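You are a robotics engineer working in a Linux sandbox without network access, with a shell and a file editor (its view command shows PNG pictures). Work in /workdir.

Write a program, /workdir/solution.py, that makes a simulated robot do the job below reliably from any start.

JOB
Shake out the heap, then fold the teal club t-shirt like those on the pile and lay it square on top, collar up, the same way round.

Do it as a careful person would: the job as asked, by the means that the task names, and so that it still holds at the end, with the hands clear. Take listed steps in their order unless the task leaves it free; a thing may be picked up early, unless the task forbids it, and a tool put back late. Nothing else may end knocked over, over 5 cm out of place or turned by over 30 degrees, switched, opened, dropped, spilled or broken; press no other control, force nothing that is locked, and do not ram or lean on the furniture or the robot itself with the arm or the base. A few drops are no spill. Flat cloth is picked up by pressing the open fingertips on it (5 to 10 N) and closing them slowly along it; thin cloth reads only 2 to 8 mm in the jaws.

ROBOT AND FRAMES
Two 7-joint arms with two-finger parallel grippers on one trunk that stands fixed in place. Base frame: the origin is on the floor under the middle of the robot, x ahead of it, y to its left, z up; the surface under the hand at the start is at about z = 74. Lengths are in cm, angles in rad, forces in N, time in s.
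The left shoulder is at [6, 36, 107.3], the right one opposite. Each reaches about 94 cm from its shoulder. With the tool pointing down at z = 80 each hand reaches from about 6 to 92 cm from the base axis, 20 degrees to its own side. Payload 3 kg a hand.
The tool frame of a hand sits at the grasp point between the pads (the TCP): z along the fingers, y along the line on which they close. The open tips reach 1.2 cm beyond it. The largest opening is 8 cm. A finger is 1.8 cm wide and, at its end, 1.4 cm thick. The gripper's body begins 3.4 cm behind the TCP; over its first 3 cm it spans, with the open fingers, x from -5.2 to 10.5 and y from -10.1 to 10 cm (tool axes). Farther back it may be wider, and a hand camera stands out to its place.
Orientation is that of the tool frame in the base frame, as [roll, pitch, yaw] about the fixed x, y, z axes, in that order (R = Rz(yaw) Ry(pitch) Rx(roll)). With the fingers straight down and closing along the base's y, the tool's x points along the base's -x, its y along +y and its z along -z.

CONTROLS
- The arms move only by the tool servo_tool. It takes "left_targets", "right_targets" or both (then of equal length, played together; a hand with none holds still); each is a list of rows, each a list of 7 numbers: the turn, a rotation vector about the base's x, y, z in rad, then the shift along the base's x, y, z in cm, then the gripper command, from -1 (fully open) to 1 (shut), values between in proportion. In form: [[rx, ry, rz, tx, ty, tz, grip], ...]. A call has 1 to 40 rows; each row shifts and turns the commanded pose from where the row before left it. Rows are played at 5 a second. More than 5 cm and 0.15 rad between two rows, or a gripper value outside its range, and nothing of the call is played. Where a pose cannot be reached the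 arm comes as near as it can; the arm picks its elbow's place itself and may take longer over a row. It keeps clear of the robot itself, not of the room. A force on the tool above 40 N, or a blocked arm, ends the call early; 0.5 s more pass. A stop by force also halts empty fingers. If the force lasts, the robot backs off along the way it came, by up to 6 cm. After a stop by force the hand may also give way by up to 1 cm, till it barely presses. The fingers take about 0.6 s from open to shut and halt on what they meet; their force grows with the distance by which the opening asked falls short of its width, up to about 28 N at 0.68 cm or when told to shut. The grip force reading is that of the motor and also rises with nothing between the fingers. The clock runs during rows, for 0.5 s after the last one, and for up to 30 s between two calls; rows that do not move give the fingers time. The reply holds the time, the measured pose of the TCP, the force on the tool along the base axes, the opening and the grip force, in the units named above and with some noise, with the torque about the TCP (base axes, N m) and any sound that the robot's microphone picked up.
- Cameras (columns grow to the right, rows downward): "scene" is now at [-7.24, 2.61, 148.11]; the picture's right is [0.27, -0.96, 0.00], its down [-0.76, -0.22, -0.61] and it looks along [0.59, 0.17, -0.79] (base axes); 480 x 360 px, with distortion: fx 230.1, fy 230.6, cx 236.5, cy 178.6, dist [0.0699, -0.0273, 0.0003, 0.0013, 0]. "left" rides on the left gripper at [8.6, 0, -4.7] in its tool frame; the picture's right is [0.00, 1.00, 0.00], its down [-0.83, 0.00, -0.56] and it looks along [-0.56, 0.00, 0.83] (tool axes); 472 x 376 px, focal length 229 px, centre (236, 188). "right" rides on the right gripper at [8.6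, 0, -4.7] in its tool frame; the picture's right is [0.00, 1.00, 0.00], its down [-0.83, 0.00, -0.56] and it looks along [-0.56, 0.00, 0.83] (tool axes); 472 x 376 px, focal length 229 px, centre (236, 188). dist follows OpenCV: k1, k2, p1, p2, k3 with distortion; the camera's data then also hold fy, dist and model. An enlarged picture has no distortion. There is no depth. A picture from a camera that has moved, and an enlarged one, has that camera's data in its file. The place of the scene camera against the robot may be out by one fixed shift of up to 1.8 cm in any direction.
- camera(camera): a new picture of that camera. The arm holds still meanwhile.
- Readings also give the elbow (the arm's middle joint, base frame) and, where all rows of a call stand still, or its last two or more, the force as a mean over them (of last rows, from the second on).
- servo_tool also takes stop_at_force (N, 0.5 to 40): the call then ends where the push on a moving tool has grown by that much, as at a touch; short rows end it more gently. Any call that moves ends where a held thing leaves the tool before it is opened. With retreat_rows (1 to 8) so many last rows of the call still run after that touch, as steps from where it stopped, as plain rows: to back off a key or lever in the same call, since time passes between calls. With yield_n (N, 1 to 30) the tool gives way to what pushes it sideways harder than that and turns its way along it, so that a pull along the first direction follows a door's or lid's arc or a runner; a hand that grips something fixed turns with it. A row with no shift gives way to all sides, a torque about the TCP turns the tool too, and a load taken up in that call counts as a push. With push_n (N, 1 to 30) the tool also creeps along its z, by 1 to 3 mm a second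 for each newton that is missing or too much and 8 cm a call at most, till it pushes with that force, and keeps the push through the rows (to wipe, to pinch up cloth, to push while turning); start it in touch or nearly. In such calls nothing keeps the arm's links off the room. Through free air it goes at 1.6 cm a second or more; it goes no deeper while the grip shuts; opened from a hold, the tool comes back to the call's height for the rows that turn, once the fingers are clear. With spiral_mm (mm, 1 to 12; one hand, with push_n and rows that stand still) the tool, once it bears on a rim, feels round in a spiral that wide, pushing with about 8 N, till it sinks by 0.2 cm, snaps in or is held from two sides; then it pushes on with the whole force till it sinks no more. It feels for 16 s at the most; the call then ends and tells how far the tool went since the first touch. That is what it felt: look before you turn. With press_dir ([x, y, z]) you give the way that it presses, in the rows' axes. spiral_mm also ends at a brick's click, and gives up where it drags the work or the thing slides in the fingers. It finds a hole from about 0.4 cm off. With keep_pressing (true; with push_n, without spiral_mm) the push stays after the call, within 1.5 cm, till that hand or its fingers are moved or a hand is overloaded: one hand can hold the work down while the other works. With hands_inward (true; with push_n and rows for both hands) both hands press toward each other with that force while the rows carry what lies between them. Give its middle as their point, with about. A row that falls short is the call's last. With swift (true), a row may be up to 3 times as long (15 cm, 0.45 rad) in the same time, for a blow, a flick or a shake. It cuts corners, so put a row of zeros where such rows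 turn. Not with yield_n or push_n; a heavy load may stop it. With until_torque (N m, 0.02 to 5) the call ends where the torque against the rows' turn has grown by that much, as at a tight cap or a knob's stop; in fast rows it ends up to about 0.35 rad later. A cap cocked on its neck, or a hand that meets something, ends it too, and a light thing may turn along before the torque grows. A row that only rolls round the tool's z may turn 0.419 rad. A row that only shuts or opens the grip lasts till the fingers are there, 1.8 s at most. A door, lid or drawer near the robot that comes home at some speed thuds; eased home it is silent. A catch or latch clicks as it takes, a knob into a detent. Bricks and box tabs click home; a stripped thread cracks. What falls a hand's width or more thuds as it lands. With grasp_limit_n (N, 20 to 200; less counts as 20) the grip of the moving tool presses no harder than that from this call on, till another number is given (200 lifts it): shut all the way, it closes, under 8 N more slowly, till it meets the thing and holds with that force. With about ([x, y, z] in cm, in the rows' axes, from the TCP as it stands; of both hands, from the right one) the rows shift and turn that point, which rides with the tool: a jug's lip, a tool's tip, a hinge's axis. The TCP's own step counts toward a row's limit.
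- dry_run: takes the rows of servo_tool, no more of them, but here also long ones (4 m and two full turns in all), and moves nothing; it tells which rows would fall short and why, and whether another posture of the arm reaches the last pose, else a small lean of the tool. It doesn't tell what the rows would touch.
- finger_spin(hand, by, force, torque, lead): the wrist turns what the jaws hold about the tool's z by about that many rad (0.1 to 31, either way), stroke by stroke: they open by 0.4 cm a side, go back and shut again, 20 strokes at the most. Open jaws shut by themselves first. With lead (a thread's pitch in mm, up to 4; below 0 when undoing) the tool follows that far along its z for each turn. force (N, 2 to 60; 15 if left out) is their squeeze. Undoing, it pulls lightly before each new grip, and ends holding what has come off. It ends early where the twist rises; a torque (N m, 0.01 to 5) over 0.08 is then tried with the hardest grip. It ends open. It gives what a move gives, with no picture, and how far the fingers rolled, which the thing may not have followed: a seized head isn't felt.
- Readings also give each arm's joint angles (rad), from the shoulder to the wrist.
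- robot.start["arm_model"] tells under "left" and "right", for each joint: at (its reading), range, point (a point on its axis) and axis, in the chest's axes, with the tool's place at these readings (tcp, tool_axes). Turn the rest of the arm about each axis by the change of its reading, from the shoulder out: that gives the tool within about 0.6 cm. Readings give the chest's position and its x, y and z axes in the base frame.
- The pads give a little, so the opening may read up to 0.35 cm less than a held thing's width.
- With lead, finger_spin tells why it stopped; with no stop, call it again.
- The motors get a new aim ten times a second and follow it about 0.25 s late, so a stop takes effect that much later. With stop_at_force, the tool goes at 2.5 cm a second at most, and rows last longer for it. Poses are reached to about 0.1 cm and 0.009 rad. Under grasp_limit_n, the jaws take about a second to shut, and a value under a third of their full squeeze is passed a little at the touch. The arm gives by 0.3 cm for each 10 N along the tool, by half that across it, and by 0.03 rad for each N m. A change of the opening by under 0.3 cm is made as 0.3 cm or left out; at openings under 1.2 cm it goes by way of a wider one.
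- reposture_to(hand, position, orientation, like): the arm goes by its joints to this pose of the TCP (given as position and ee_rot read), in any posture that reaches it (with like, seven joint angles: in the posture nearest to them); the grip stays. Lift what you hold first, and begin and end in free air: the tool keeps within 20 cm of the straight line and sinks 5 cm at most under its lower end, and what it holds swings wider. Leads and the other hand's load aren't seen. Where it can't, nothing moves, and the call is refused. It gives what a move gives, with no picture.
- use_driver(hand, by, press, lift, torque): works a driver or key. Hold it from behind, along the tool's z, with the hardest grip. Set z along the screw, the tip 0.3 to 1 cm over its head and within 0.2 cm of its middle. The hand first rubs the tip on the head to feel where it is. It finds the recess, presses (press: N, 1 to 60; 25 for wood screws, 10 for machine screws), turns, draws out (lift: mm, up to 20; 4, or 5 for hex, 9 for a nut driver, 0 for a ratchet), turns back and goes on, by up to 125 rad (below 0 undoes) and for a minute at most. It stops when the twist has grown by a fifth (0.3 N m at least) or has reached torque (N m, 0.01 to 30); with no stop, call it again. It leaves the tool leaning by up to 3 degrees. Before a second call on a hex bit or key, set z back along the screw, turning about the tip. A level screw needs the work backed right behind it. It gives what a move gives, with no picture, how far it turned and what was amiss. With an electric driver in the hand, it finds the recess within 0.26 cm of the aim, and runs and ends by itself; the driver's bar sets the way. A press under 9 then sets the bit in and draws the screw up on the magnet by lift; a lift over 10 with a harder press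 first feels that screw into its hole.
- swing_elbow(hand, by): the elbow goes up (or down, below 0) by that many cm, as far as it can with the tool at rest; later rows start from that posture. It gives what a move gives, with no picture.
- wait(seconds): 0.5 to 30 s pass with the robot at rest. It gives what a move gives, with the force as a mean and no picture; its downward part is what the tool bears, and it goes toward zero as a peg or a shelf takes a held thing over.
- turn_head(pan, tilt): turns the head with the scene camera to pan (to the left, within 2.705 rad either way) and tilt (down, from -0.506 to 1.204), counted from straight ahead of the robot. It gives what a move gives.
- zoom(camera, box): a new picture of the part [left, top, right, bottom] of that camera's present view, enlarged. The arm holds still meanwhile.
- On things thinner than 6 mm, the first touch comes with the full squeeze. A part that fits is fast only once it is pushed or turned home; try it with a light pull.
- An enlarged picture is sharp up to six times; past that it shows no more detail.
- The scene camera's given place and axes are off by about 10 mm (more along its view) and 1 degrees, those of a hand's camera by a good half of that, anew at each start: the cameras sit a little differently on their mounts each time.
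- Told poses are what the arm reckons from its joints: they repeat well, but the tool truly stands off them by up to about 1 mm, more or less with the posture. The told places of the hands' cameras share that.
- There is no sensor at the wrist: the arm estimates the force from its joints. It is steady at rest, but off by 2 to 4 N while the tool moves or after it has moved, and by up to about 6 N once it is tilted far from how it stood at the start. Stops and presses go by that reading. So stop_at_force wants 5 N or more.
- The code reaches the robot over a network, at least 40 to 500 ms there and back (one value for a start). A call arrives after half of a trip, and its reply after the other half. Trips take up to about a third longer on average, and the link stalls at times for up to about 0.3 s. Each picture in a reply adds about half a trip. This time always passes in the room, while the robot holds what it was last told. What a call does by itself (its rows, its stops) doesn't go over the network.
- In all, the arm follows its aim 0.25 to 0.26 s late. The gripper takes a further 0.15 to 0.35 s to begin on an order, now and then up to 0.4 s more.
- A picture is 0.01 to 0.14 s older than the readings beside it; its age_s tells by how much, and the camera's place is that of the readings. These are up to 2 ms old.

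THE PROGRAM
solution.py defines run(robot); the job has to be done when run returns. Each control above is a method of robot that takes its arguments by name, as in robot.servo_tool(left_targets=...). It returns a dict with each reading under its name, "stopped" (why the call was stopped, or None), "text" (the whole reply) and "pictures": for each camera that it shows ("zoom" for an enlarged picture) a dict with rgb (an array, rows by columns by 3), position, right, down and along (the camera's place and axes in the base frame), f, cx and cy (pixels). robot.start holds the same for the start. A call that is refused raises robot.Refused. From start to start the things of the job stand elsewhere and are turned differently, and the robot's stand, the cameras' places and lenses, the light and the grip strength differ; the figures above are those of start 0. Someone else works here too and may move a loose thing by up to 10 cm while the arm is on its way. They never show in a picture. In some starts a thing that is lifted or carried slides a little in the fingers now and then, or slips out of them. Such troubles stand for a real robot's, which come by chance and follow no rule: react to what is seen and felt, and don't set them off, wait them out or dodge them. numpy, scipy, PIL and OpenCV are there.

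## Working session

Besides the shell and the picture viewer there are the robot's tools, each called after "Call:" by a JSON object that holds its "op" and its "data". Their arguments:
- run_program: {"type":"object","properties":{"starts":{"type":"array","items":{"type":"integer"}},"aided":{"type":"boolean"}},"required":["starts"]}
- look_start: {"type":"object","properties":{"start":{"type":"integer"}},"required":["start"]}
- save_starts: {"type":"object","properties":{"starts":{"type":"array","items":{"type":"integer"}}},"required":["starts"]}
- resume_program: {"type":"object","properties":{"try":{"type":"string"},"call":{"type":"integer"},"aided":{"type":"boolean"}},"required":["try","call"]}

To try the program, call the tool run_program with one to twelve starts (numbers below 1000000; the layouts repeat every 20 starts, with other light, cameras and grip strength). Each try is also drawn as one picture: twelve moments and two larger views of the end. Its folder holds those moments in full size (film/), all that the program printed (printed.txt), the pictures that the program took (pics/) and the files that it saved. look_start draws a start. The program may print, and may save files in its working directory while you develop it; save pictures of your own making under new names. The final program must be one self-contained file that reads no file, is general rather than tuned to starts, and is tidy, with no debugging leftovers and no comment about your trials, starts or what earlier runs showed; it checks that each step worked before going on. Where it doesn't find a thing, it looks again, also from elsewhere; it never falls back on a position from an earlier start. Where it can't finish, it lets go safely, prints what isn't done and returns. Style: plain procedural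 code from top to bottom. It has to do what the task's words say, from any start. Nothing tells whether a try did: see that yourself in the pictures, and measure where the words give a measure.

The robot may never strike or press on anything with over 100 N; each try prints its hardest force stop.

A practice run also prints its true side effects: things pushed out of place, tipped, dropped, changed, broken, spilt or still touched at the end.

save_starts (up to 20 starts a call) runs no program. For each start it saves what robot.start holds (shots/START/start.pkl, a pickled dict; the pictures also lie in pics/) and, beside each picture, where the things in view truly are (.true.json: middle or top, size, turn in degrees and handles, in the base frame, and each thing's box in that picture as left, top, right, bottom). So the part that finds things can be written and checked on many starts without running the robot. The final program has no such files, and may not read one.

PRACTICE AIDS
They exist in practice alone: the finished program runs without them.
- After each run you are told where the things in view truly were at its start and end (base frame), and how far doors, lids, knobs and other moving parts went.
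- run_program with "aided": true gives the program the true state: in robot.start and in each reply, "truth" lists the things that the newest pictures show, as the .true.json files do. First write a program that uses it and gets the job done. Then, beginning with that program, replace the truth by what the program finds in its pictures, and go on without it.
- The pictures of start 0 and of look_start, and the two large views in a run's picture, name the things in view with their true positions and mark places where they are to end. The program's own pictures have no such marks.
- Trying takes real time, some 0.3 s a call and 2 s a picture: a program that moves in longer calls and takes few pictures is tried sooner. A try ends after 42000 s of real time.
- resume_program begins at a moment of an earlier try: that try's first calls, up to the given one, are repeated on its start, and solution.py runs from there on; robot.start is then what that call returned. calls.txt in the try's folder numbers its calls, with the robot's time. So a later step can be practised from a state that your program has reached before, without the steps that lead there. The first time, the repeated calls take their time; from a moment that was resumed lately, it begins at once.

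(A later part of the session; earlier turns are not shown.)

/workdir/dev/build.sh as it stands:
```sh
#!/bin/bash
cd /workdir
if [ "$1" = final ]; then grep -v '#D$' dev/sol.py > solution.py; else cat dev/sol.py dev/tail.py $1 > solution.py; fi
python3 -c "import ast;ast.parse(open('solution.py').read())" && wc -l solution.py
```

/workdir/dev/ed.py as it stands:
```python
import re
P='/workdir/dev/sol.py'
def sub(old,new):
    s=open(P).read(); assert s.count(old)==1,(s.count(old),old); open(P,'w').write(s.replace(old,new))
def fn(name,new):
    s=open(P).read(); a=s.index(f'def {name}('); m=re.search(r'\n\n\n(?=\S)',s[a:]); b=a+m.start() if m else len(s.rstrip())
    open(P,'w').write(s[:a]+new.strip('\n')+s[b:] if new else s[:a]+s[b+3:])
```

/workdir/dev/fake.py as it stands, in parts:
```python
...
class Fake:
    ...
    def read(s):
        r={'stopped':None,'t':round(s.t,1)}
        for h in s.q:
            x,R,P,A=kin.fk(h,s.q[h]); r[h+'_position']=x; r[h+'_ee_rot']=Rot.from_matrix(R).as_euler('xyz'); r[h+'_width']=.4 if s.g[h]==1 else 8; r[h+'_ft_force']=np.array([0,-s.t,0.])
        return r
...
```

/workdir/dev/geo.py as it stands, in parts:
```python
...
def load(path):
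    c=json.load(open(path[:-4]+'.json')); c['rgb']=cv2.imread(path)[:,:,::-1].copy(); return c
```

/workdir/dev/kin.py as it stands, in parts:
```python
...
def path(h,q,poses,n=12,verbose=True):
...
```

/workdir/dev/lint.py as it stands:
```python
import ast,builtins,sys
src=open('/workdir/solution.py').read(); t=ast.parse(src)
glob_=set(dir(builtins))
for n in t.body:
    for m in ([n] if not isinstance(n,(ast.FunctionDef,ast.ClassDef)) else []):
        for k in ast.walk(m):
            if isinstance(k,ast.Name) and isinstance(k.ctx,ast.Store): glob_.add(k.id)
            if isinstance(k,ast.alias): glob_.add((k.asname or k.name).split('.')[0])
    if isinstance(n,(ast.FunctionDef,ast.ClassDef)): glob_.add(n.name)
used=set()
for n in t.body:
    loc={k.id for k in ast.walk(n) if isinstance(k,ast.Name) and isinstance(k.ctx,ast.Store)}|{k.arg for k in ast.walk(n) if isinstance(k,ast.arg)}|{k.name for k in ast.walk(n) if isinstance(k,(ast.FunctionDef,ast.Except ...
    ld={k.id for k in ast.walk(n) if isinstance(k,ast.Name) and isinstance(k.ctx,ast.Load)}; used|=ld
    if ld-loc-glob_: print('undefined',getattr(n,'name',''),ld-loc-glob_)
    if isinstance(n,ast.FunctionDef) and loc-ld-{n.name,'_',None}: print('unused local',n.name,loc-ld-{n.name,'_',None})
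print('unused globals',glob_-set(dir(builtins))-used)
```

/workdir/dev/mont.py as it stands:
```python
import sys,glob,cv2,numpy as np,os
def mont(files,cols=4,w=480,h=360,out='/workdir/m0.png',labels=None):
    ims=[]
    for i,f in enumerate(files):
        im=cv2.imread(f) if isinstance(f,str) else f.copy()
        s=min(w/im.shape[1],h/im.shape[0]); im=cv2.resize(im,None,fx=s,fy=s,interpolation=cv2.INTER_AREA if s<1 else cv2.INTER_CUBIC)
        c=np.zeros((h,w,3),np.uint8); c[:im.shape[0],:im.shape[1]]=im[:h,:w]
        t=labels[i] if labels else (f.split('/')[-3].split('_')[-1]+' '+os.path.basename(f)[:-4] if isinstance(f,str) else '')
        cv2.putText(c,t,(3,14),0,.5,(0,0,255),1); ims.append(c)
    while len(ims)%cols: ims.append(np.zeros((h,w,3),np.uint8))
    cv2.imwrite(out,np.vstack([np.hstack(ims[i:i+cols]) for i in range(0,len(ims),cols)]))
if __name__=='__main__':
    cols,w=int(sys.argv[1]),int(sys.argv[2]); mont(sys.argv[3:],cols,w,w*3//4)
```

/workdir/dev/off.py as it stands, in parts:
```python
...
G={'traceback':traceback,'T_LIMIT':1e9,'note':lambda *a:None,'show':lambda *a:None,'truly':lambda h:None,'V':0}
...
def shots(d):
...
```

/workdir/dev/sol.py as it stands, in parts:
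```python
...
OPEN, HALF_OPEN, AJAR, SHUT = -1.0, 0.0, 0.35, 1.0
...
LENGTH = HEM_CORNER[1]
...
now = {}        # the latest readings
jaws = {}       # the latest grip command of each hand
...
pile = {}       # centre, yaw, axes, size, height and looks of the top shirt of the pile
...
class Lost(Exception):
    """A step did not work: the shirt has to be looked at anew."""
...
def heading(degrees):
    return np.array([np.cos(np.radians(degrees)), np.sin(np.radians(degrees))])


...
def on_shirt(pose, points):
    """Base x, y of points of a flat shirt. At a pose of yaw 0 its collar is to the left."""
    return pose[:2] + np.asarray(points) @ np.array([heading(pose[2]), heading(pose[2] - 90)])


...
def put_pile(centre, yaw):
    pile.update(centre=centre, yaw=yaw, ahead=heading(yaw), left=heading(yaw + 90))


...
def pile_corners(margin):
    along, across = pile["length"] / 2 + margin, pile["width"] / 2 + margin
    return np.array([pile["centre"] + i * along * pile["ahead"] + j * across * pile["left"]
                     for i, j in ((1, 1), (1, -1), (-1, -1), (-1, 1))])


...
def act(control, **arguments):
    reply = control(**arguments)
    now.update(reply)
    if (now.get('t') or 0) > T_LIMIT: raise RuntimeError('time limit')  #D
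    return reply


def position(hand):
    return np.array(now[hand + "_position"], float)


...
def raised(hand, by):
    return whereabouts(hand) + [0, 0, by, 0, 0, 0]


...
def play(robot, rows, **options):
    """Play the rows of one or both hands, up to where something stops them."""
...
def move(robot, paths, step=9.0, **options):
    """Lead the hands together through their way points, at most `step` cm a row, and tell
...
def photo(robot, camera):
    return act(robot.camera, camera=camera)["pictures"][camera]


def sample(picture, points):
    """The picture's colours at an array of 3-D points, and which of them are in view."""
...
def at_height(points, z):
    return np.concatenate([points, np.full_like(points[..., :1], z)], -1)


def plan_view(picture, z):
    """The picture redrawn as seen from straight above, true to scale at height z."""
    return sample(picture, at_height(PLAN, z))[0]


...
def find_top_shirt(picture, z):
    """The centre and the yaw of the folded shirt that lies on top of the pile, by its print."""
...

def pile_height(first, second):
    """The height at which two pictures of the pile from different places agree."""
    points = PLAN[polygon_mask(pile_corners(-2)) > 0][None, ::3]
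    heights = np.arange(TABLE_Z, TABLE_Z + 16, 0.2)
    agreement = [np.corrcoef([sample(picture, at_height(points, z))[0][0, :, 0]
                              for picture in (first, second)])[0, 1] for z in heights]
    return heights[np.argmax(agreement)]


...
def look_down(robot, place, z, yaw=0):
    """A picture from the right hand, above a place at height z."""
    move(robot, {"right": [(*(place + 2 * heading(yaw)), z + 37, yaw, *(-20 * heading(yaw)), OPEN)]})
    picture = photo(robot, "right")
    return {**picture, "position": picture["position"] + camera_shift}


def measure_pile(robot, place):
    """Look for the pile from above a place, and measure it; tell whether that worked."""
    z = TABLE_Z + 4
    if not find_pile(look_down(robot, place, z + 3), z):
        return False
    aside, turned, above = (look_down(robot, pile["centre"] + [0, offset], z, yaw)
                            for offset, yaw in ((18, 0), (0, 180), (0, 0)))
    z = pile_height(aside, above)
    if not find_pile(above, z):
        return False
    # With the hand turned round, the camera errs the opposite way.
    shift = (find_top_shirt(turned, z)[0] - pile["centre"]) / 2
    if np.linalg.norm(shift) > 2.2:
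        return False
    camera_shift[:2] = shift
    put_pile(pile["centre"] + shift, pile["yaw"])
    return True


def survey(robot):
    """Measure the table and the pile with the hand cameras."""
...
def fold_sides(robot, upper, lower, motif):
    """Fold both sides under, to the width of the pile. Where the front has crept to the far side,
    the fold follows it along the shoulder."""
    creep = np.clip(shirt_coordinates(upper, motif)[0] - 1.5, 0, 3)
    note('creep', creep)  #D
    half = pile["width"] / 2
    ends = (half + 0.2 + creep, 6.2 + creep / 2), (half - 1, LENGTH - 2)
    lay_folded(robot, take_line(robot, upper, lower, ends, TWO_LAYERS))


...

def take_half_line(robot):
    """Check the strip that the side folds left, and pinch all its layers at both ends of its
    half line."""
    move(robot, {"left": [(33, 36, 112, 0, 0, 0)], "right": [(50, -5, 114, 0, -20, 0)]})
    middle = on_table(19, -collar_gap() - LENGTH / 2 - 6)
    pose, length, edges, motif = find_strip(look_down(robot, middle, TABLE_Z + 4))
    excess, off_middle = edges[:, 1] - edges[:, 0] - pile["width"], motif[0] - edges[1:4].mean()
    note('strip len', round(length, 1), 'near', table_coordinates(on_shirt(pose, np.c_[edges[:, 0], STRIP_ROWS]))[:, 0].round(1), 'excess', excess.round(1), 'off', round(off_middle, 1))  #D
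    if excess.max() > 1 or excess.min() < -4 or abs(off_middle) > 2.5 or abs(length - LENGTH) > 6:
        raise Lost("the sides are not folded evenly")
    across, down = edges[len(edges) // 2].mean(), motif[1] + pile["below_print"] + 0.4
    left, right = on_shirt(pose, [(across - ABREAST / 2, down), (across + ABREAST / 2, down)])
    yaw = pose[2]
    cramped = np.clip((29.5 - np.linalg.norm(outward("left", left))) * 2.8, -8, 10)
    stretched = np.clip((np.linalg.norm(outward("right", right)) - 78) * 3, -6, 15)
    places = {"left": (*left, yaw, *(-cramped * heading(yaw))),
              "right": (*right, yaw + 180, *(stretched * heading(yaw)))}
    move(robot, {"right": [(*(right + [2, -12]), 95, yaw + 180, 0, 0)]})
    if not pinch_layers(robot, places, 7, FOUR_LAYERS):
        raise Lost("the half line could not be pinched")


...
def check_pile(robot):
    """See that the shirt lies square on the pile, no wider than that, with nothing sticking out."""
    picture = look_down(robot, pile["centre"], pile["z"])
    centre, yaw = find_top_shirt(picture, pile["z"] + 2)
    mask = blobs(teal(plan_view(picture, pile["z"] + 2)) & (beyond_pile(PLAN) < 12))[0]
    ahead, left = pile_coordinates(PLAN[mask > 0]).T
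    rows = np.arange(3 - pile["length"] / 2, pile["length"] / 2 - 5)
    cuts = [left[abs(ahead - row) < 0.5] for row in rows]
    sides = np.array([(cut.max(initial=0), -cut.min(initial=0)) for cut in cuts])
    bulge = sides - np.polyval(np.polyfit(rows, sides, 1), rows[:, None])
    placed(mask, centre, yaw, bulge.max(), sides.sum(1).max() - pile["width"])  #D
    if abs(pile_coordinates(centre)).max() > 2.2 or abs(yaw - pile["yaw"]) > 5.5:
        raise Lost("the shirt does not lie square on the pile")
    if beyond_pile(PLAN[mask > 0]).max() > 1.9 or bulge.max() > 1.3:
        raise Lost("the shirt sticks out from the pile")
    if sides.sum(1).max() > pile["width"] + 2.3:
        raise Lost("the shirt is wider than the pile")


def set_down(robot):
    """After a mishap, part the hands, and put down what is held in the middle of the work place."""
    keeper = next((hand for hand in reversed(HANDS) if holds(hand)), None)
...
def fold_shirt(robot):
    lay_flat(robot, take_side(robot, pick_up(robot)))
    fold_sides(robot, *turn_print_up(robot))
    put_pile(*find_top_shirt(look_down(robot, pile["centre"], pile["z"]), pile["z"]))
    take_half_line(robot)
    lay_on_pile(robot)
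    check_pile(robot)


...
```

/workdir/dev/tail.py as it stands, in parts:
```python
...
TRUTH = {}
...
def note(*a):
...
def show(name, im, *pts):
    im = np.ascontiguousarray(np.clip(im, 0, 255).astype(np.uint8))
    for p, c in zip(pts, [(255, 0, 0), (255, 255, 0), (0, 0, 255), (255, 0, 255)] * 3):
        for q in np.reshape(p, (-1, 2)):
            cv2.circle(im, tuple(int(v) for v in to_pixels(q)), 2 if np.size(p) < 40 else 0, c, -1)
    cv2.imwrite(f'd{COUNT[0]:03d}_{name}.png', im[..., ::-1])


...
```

View /workdir/m0.png

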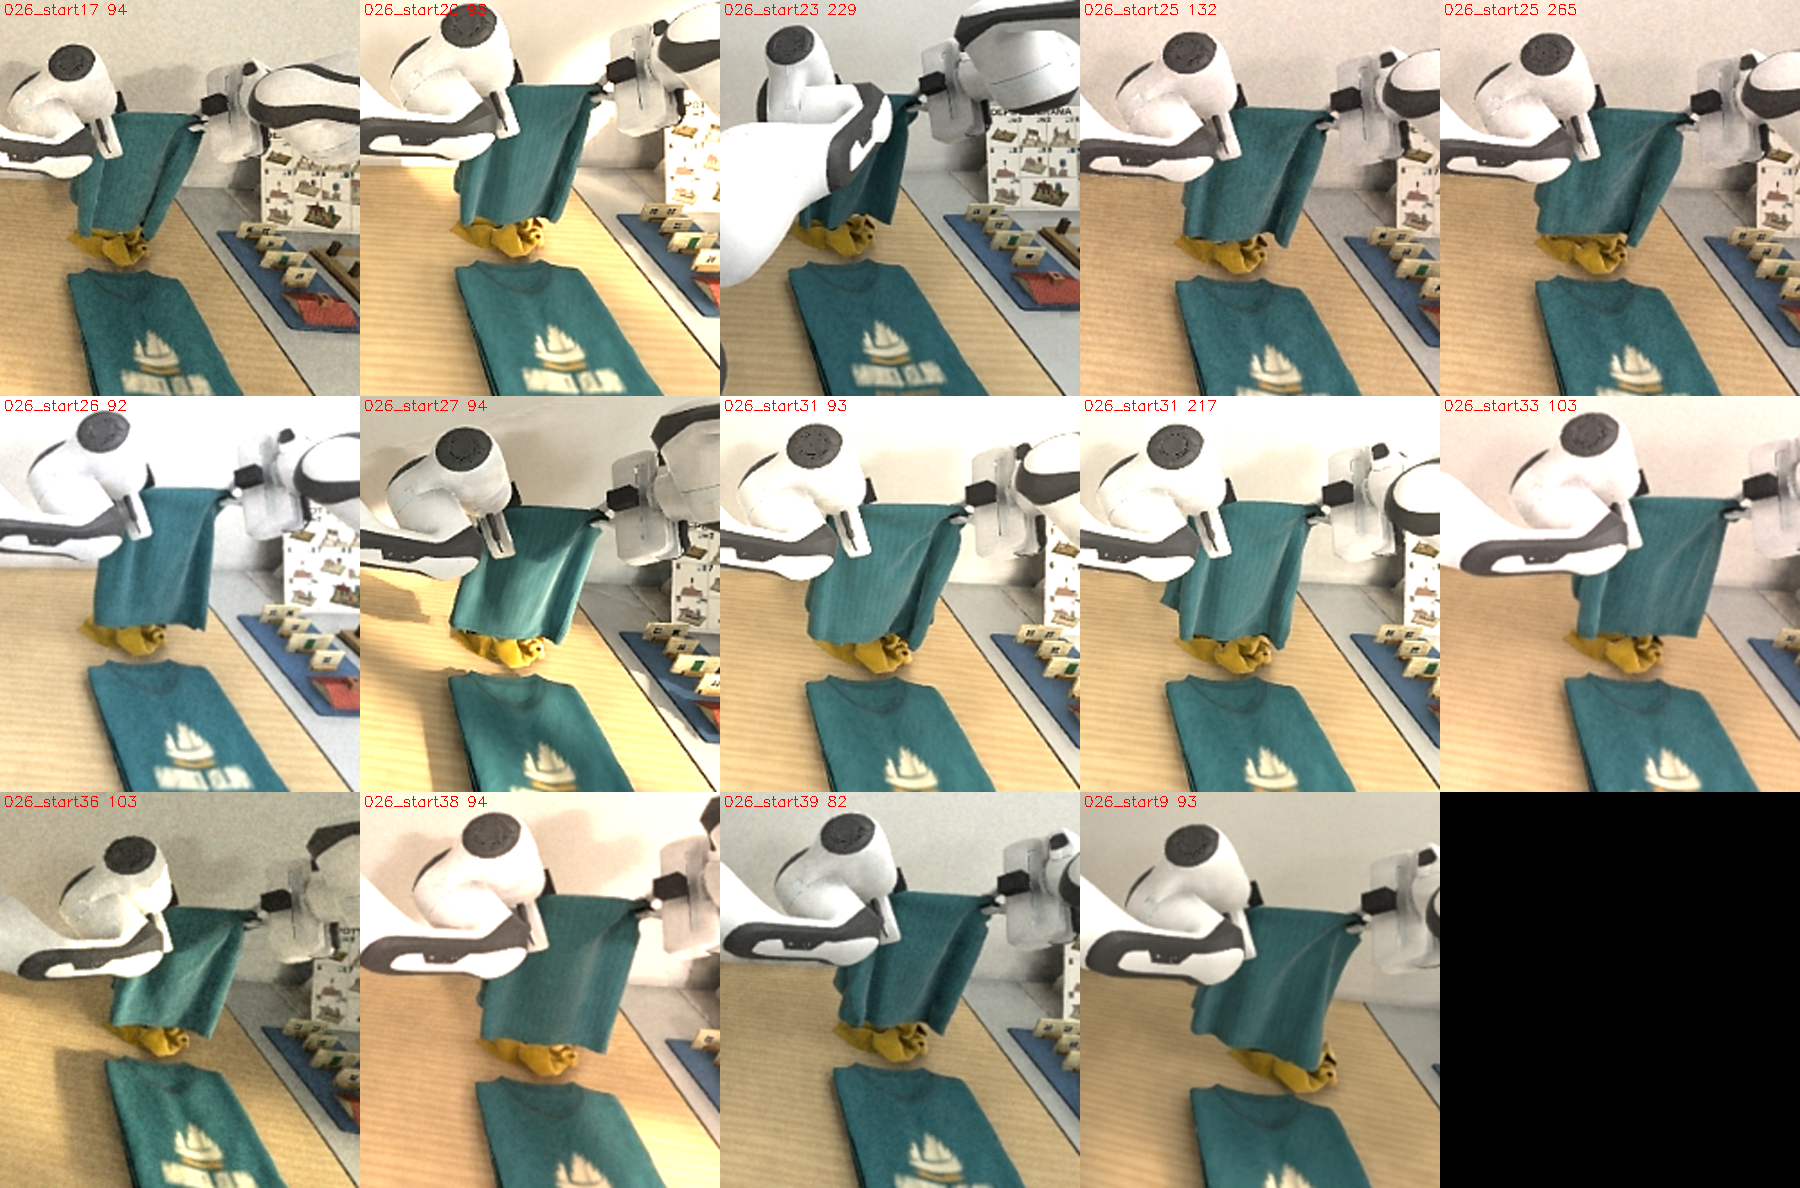

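```bash
cd /workdir; python3 - <<'E'
import sys; sys.path.insert(0,'dev')
from ed import *
sub("ends = (half + 0.2 + creep, 6.2 + creep / 2), (half - 1, LENGTH - 2)","ends = (half - 0.4 + creep, 5.9 + creep / 2), (half - 1, LENGTH - 2)")
sub('''def pile_height(first, second):''','''def find_collar(picture, z):
    """How far to the right of the pile's middle the collar on top lies, by the dark arc of its seam."""
    pose = np.array([*(pile["centre"] + pile["length"] / 2 * pile["ahead"]), pile["yaw"] - 90])
    spokes = heading(np.arange(20, 161, 2.5)).T
    arcs = np.array([(across, down, radius) for across in np.arange(-7, 7, 0.125)
                     for down in np.arange(-2, 5, 0.125) for radius in (7.5, 8, 8.5, 9)])
    seams = arcs[:, None, :2] + np.c_[arcs[:, 2], np.full(len(arcs), 8)][:, None] * spokes
    inner, seam, outer = (
        np.log(sample(picture, at_height(on_shirt(pose, seams + off * spokes), z))[0].sum(-1) + 10)
        for off in (-0.4, 0, 0.4))
    darkness = np.clip(np.minimum(inner, outer) - seam, -0.05, 0.05).mean(1)
    note('collar', arcs[darkness.argmax()], round(float(darkness.max() - np.median(darkness)), 3))  #D
    return arcs[darkness.argmax(), 0]


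def pile_height(first, second):''')
E
cat > dev/t_col2.py <<'E'
from off import *
import time
G['note']=lambda *a: print(*a[1:],end=' ') if a[0]=='collar' else None
for d in sorted(glob.glob('runs/02[36]_start*')):
    for n,who,f,T in list(shots(d)):
        if 'check_pile' in who:
            p=geo.load(f); p['position']=p['position']+G['camera_shift']; P=G['pile']; t=time.time()
            print(d[5:],end=' '); G['find_collar'](p,P['z']+2); print('true',-G['pile_coordinates'](T[4,:2])[1].round(1),'%.1f s'%(time.time()-t))
E
python3 dev/t_col2.py; python3 dev/t_col.py
```

```text
023_start1 [-0.25 -1.25  7.5 ] 0.033 true -0.3 0.5 s
023_start10 [0.625 0.625 7.5  ] 0.046 true -0.6 0.4 s
023_start12 [-0.375 -0.125  9.   ] 0.028 true -2.3 0.4 s
023_start12 [-0.125 -0.125  8.5  ] 0.037 true -1.2 0.3 s
023_start14 [0.625 1.5   7.5  ] 0.053 true -1.2 0.4 s
023_start15 [1.5 0.5 7.5] 0.033 true 0.6 0.4 s
023_start2 [-0.625  0.625  8.   ] 0.043 true -2.1 0.4 s
023_start4 [-0.75   0.625  7.5  ] 0.025 true -2.8 0.4 s
023_start8 [ 0.    -0.125  9.   ] 0.029 true -0.5 0.4 s
026_start17 [0.875 1.25  7.5  ] 0.04 true -0.4 0.3 s
026_start20 [ 0.125 -0.125  7.5  ] 0.041 true -1.7 0.3 s
026_start23 [ 0.75  -0.375  8.5  ] 0.035 true 0.5 0.3 s
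026_start25 [2.25 0.75 8.  ] 0.053 true 1.9 0.3 s
026_start25 [1.    0.875 7.5  ] 0.039 true -0.1 0.3 s
026_start26 [-2.5   -0.125  7.5  ] 0.022 true -2.1 0.4 s
026_start27 [-1.25   0.375  8.   ] 0.044 true -2.1 0.4 s
026_start31 [0.    3.125 7.5  ] 0.033 true -1.3 0.4 s
026_start31 [1.    2.625 8.   ] 0.048 true 0.3 0.3 s
026_start33 [-0.75 -0.5   8.  ] 0.03 true -3.4 0.3 s
026_start36 [1.875 0.125 7.5  ] 0.036 true -0.4 0.3 s
026_start38 [-3.75 -1.75  8.5 ] 0.03 true -4.3 0.3 s
026_start39 [ 0.625 -0.25   7.5  ] 0.037 true -1.0 0.4 s
026_start9 [0. 1. 8.] 0.04 true -1.7 0.4 s
023_start1 score 0.012 u -0.2 d -2.2 a 7.5 | true -0.3 0.2
023_start10 score 0.023 u 0.6 d -0.4 a 7.5 | true -0.6 0.7
023_start12 score 0.004 u -0.4 d -1.2 a 9.0 | true -2.3 2.0
023_start12 score 0.013 u -0.1 d -1.2 a 8.5 | true -1.2 1.2
023_start14 score 0.019 u 0.6 d 0.5 a 7.5 | true -1.2 1.4
023_start15 score 0.010 u 1.5 d -0.6 a 7.5 | true 0.6 0.4
023_start2 score 0.018 u -0.8 d -0.4 a 8.0 | true -2.1 2.1
023_start4 score 0.004 u -0.6 d -0.5 a 7.5 | true -2.8 1.3
023_start8 score 0.006 u 0.1 d -1.2 a 9.0 | true -0.5 1.8
026_start17 score 0.016 u 0.8 d 0.1 a 8.0 | true -0.4 2.6
026_start20 score 0.014 u 0.1 d -1.1 a 7.5 | true -1.7 -0.0
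026_start23 score 0.011 u 2.0 d -1.9 a 7.5 | true 0.5 0.1
026_start25 score 0.017 u 2.2 d -0.2 a 8.0 | true 1.9 1.0
026_start25 score 0.013 u 1.0 d -0.1 a 7.5 | true -0.1 1.2
026_start26 score 0.003 u -0.1 d -1.6 a 8.0 | true -2.1 2.0
026_start27 score 0.013 u -1.2 d -0.6 a 8.0 | true -2.1 1.1
026_start31 score 0.010 u -1.6 d 0.5 a 7.5 | true -1.3 2.8
026_start31 score 0.020 u 1.0 d 1.5 a 8.0 | true 0.3 3.4
026_start33 score 0.008 u -1.0 d -1.5 a 7.5 | true -3.4 1.3
026_start36 score 0.004 u 1.9 d -0.9 a 7.5 | true -0.4 0.4
026_start38 score 0.009 u -3.8 d -2.8 a 8.5 | true -4.3 0.7
026_start39 score 0.013 u 0.6 d -1.4 a 7.5 | true -1.0 0.5
026_start9 score 0.017 u 0.0 d -0.1 a 8.0 | true -1.7 1.2
```

```bash
cd /workdir; python3 - <<'E'
import sys; sys.path.insert(0,'dev')
from ed import *
fn('sample','''
def project(picture, points):
    """The columns and the rows at which 3-D points show in a picture."""
    rays = points - np.asarray(picture["position"])
    depth = np.maximum(rays @ np.asarray(picture["along"]), 1e-3)
    u, v = rays @ np.asarray(picture["right"]) / depth, rays @ np.asarray(picture["down"]) / depth
    if picture.get("dist") is not None:
        square = np.minimum(u * u + v * v, 2.5)
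        stretch = 1 + picture["dist"][0] * square + picture["dist"][1] * square ** 2
        u, v = u * stretch, v * stretch
    return picture["f"] * u + picture["cx"], picture.get("fy", picture["f"]) * v + picture["cy"]


def sample(picture, points):
    """The picture's colours at an array of 3-D points, and which of them are in view."""
    u, v = np.float32(project(picture, points))
    rgb = np.asarray(picture["rgb"], np.float32)
    seen = (u > 0) & (u < rgb.shape[1] - 1) & (v > 0) & (v < rgb.shape[0] - 1)
    return cv2.remap(rgb, u, v, cv2.INTER_LINEAR), seen
''')
sub('''def measure_pile(robot, place):''','''def close_up(robot, picture, point):
    """An enlarged picture of what lies round a point of the right hand's present picture."""
    size = np.array(np.shape(picture["rgb"])[1::-1])
    middle = np.clip(project(picture, point), size / 5, size * 4 / 5)
    box = np.ravel([middle - size / 5, middle + size / 5]).astype(int).tolist()
    enlarged = act(robot.zoom, camera="right", box=box)["pictures"]["zoom"]
    return {**enlarged, "position": picture["position"]}


def measure_pile(robot, place):''')
sub('''        raise Lost("the shirt is wider than the pile")
''','''        raise Lost("the shirt is wider than the pile")
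    neck = at_height(pile["centre"] + 0.35 * pile["length"] * pile["ahead"], pile["z"] + 2)
    if not -2.2 < find_collar(close_up(robot, picture, neck), neck[2]) < 3:
        raise Lost("the collar is not in the middle")
''')
sub('''    put_pile(*find_top_shirt(look_down(robot, pile["centre"], pile["z"]), pile["z"]))
''','''    aim_at_pile(robot)
''')
sub('''def take_half_line(robot):''','''def aim_at_pile(robot):
    """Find the pile anew, as it may have been moved. A fresh fold bulges toward the robot, so the
    aim lies a little ahead."""
    centre, yaw = find_top_shirt(look_down(robot, pile["centre"], pile["z"]), pile["z"])
    put_pile(centre + 0.4 * heading(yaw), yaw)


def take_half_line(robot):''')
E
cat > dev/x_pat.py <<'E'


main_job = job


def side_view(robot):
    c = pile['centre']
    move(robot, {'left': [(c[0], c[1] + 42, 105, -90, 0, -20, OPEN), (c[0], c[1] + 36, 89, -90, 0, -48)]})
    photo(robot, 'left')
    note('SIDE', TRUTH.get('teal club t-shirt'))


def job(robot):
    global T_LIMIT
    import io
    main_job(robot)
    T_LIMIT = 1e9
    if 'DONE' not in open('log.txt').read():
        return
    picture = look_down(robot, pile['centre'], pile['z'])
    close_up(robot, picture, at_height(pile['centre'] + 2 * pile['ahead'], pile['z'] + 2))
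    side_view(robot)
    before = TRUTH['teal club t-shirt']['top_z']
    for lateral in (6, -6):
        x, y = pile['centre'] + (3.5 - pile['length'] / 2) * pile['ahead'] + lateral * pile['left']
        move(robot, {'right': [(x, y, pile['z'] + h, pile['yaw'], 0, 0, OPEN) for h in (10, 6, 6)]}, step=5)
        play(robot, {'right': [[0, 0, 0, 0, 0, -0.5, OPEN]] * 11}, stop_at_force=6)
        note('pat', position('right'), now['right_ft_force'], now['stopped'], TRUTH['teal club t-shirt']['top_z'])
        move(robot, {'right': [raised('right', 8)]}, step=3)
    move(robot, {'right': [raised('right', 20)]})
    photo(robot, 'left')
    note('DONE top', before, TRUTH['teal club t-shirt']['top_z'])
    note('AFTER', TRUTH['teal club t-shirt'])
    look_down(robot, pile['centre'], pile['z'])
E
dev/build.sh dev/x_pat.py; python3 dev/lint.py; grep -n "zoom" -r runs/*/calls.txt | head -3; ls runs/*/pics/*zoom*.json | head -2; cat $(ls runs/*/pics/*zoom.json | head -1)
```

```text
1228 solution.py
unused local hook {'a'}
unused local job {'T_LIMIT'}
unused globals {'rel', 'hook'}
runs/003_start0/calls.txt:1:1 0.1 s zoom
runs/003_start0/calls.txt:2:2 0.3 s zoom
runs/005_start0/calls.txt:13:13 24.3 s zoomls: cannot access 'runs/*/pics/*zoom*.json': No such file or directory
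ls: cannot access 'runs/*/pics/*zoom.json': No such file or directory
```

```bash
cd /workdir; ls runs/003_start0/pics | head -12; cat runs/003_start0/pics/001*.json; grep -n "zoom" runs/003_start0/solution.py runs/005_start0/solution.py | head; cat dev/geo.py | head -30
```

```text
001_zoom.png
002_zoom.png
runs/003_start0/solution.py:23:    t=time.time(); r=robot.zoom(camera='scene',box=[220,140,310,220]); print(time.time()-t, r['text'])
runs/003_start0/solution.py:24:    t=time.time(); r=robot.zoom(camera='scene',box=[320,130,460,260]); print(time.time()-t, r['text'])
runs/005_start0/solution.py:22:    zoom('scene',[140,0,380,180]); zoom('scene',[140,130,380,310])
runs/005_start0/solution.py:38:    cam('scene'); zoom('scene',[60,0,300,180]); zoom('scene',[240,0,480,180]); zoom('scene',[140,100,380,280])
import numpy as np, cv2, pickle, json
def project(cam,P):
    P=np.asarray(P,float); d=P-np.asarray(cam['position'])
    x=d@np.asarray(cam['right']); y=d@np.asarray(cam['down']); z=d@np.asarray(cam['along'])
    z=np.where(z<1e-3,1e-3,z)
    x=x/z;y=y/z
    if cam.get('dist') is not None:
        k1,k2,p1,p2,k3=cam['dist']; r2=x*x+y*y; r2c=np.minimum(r2,2.5)
        k=1+k1*r2c+k2*r2c**2+k3*r2c**3
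        x,y=x*k+2*p1*x*y+p2*(r2+2*x*x), y*k+p1*(r2+2*y*y)+2*p2*x*y
    return np.stack([cam['f']*x+cam['cx'],cam.get('fy',cam['f'])*y+cam['cy']],-1)
def ortho(cam,z=74,x0=10,x1=110,y0=-80,y1=80,s=6):
    xs=x1-(np.arange(int((x1-x0)*s))+.5)/s; ys=y1-(np.arange(int((y1-y0)*s))+.5)/s
    X,Y=np.meshgrid(xs,ys,indexing='ij')
    uv=project(cam,np.stack([X,Y,np.full_like(X,z)],-1)).astype(np.float32)
    return cv2.remap(np.ascontiguousarray(cam['rgb']),uv[...,0],uv[...,1],cv2.INTER_CUBIC)
def grid(im,x0=10,x1=110,y0=-80,y1=80,s=6):
    im=im.copy()
    for x in range(int(np.ceil(x0/10)*10),int(x1)+1,10):
        r=int((x1-x)*s); cv2.line(im,(0,r),(12,r),(255,0,0),1); cv2.putText(im,str(x),(14,r+4),0,.4,(255,0,0),1)
        for y in range(int(np.ceil(y0/10)*10),int(y1)+1,10):
            cv2.circle(im,(int((y1-y)*s),r),1,(255,0,0),-1)
    for y in range(int(np.ceil(y0/10)*10),int(y1)+1,10):
        c=int((y1-y)*s); cv2.putText(im,str(y),(c-8,12),0,.4,(255,0,0),1)
    return im
def load(path):
    c=json.load(open(path[:-4]+'.json')); c['rgb']=cv2.imread(path)[:,:,::-1].copy(); return ccat: 'runs/003_start0/pics/001*.json': No such file or directory
```

```bash
cd /workdir; ls runs/026_start17/pics | head -6; ls runs/005_start0/pics | head; cat runs/003_start0/printed.txt | tail -20; cat > dev/x_z.py <<'E'


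def job(robot):
    now.update(robot.start)
    jaws.update(left=OPEN, right=OPEN)
    survey(robot)
    aim_at_pile(robot)
    picture = look_down(robot, pile['centre'], pile['z'])
    neck = at_height(pile["centre"] + 0.35 * pile["length"] * pile["ahead"], pile["z"])
    z = close_up(robot, picture, neck)
    note('DONE', {k: v for k, v in z.items() if k != 'rgb'}, np.shape(z['rgb']), {k: v for k, v in picture.items() if k != 'rgb'}, find_collar(z, neck[2]), find_collar(picture, neck[2]))
    show('z', plan_view(z, pile['z']), pile_corners(0))
    c = pile['centre']
    move(robot, {'left': [(c[0], c[1] + 42, 105, -90, 0, -20, OPEN), (c[0], c[1] + 36, 89, -90, 0, -48)]})
    photo(robot, 'left')
    for lateral in (6,):
        x, y = pile['centre'] + (3.5 - pile['length'] / 2) * pile['ahead'] + lateral * pile['left']
        move(robot, {'right': [(x, y, pile['z'] + h, pile['yaw'], 0, 0, OPEN) for h in (10, 6, 6)]}, step=5)
        play(robot, {'right': [[0, 0, 0, 0, 0, -0.5, OPEN]] * 11}, stop_at_force=6)
        note('DONE pat', position('right'), now['right_ft_force'], now['stopped'])
        move(robot, {'right': [raised('right', 8)]}, step=3)
E
dev/build.sh dev/x_z.py
```

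```text
000_left.json
000_left.png
000_right.json
000_right.png
000_scene.json
000_scene.png
left_ee_rot: [3.142, -0.002, -3.14]
left_ft_force: [1.0, -0.6, -1.6]
left_mean force: [1.01, -0.65, -1.69]
left_moment: [0.08, 0.19, 0.03]
left_width: 0.99
left_gripper_force: 28.2
left_joint angles: [0.353, 0.382, 0.349, 0.435, -0.178, 2.339, 0.555]
left_elbow: [22.81, 26.81, 133.71]
right_position: [50.02, -32.96, 109.97]
right_ee_rot: [3.14, 0.0, 3.14]
right_ft_force: [-1.3, 0.8, 0.7]
right_mean force: [-1.31, 0.78, 0.69]
right_moment: [-0.02, -0.01, 0.16]
right_width: 8.01
right_gripper_force: 0.1
right_joint angles: [0.113, -0.344, -0.042, 2.361, -0.014, 1.122, 0.082]
right_elbow: [3.1, -36.69, 139.8]
chest position: [0.01, -0.0, 107.29]
chest axes: [[1.0, 0.0, 0.0], [0.0, 1.0, 0.0], [0.0, 0.0, 1.0]]
head pan, tilt: [0.15, 0.552]
1215 solution.pyls: cannot access 'runs/005_start0/pics': No such file or directory
```

Call:
{"op": "run_program", "data": {"starts": [17], "aided": true}}

```text
start 17: the program ran to its end; ended at 27 s after 22 calls; force stops 1, the hardest at 42 N; side effects: none; picture: runs/027_start17/film.png
truly, at the start (base frame, cm): teal club t-shirt middle [44.6, 8.6, 78.4], its own corners (two of the hem, then the upper outer ends) [[53.9, 9.7, 74.3], [43.6, 6.7, 74.2], [52.0, 21.4, 75.2], [51.7, 2.9, 74.1]], the middle of its top edge [33.5, 11.2, 74.4], 12% lying open; folded club t-shirt middle [46.3, -32.8, 76.9], turned -87.0 degrees; folded club t-shirt middle [47.2, -33.2, 74.9], turned -88.0 degrees
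truly, at the end (base frame, cm): teal club t-shirt middle [44.6, 8.6, 78.4], its own corners (two of the hem, then the upper outer ends) [[53.9, 9.7, 74.3], [43.6, 6.7, 74.2], [52.0, 21.4, 75.2], [51.7, 2.9, 74.1]], the middle of its top edge [33.5, 11.2, 74.4], 12% lying open; folded club t-shirt middle [46.3, -32.8, 76.9], turned -87.0 degrees; folded club t-shirt middle [47.2, -33.2, 74.9], turned -88.0 degrees; yellow cloth middle [73.9, -34.4, 76.6], its own corners [[71.6, -34.5, 74.1], [77.6, -44.5, 75.6], [79.8, -25.9, 76.0], [75.0, -20.5, 74.2]], 21% lying open
DONE {'position': array([ 41.97809991, -31.93117133, 122.5       ]), 'right': array([-9.0e-04,  1.0e+00,  6.3e-03]), 'down': array([ 9.693e-01, -7.000e-04,  2.459e-01]), 'along': array([ 0.2459,  0.0063, -0.9693]), 'f': 573.1, 'cx': 243.5, 'cy': 122.8, 'age_s': 0.081} (376, 472, 3) {'position': array([ 41.97809991, -31.93117133, 122.5       ]), 'right': array([-8.0e-04,  1.0e+00,  6.2e-03]), 'down': array([ 9.693e-01, -7.000e-04,  2.458e-01]), 'along': array([ 0.2458,  0.0062, -0.9693]), 'f': 228.6, 'cx': 236.0, 'cy': 188.0, 'age_s': 0.088} -0.25 -0.125
DONE pat [ 36.09 -27.13  79.17] [0.9, 1.5, 1.2] stopped in row 11 (right hand): the force on the tool passed its limit at 42 N (the readings are from after the stop); the commanded pose is now the measured one
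calls 22 sim 26.8 real 58
```

```bash
cd /workdir; python3 - <<'E'
s=open('dev/x_pat.py').read()
s=s.replace("""        play(robot, {'right': [[0, 0, 0, 0, 0, -0.5, OPEN]] * 11}, stop_at_force=6)
""","""        dz = (80.3 - position('right')[2]) / 8
        play(robot, {'right': [[0, 0, 0, 0, 0, dz, OPEN]] * 8}, stop_at_force=8)
""")
open('dev/x_pat.py','w').write(s)
E
dev/build.sh dev/x_pat.py; cp dev/sol.py dev/sol_028.py
```

```text
1229 solution.py
```

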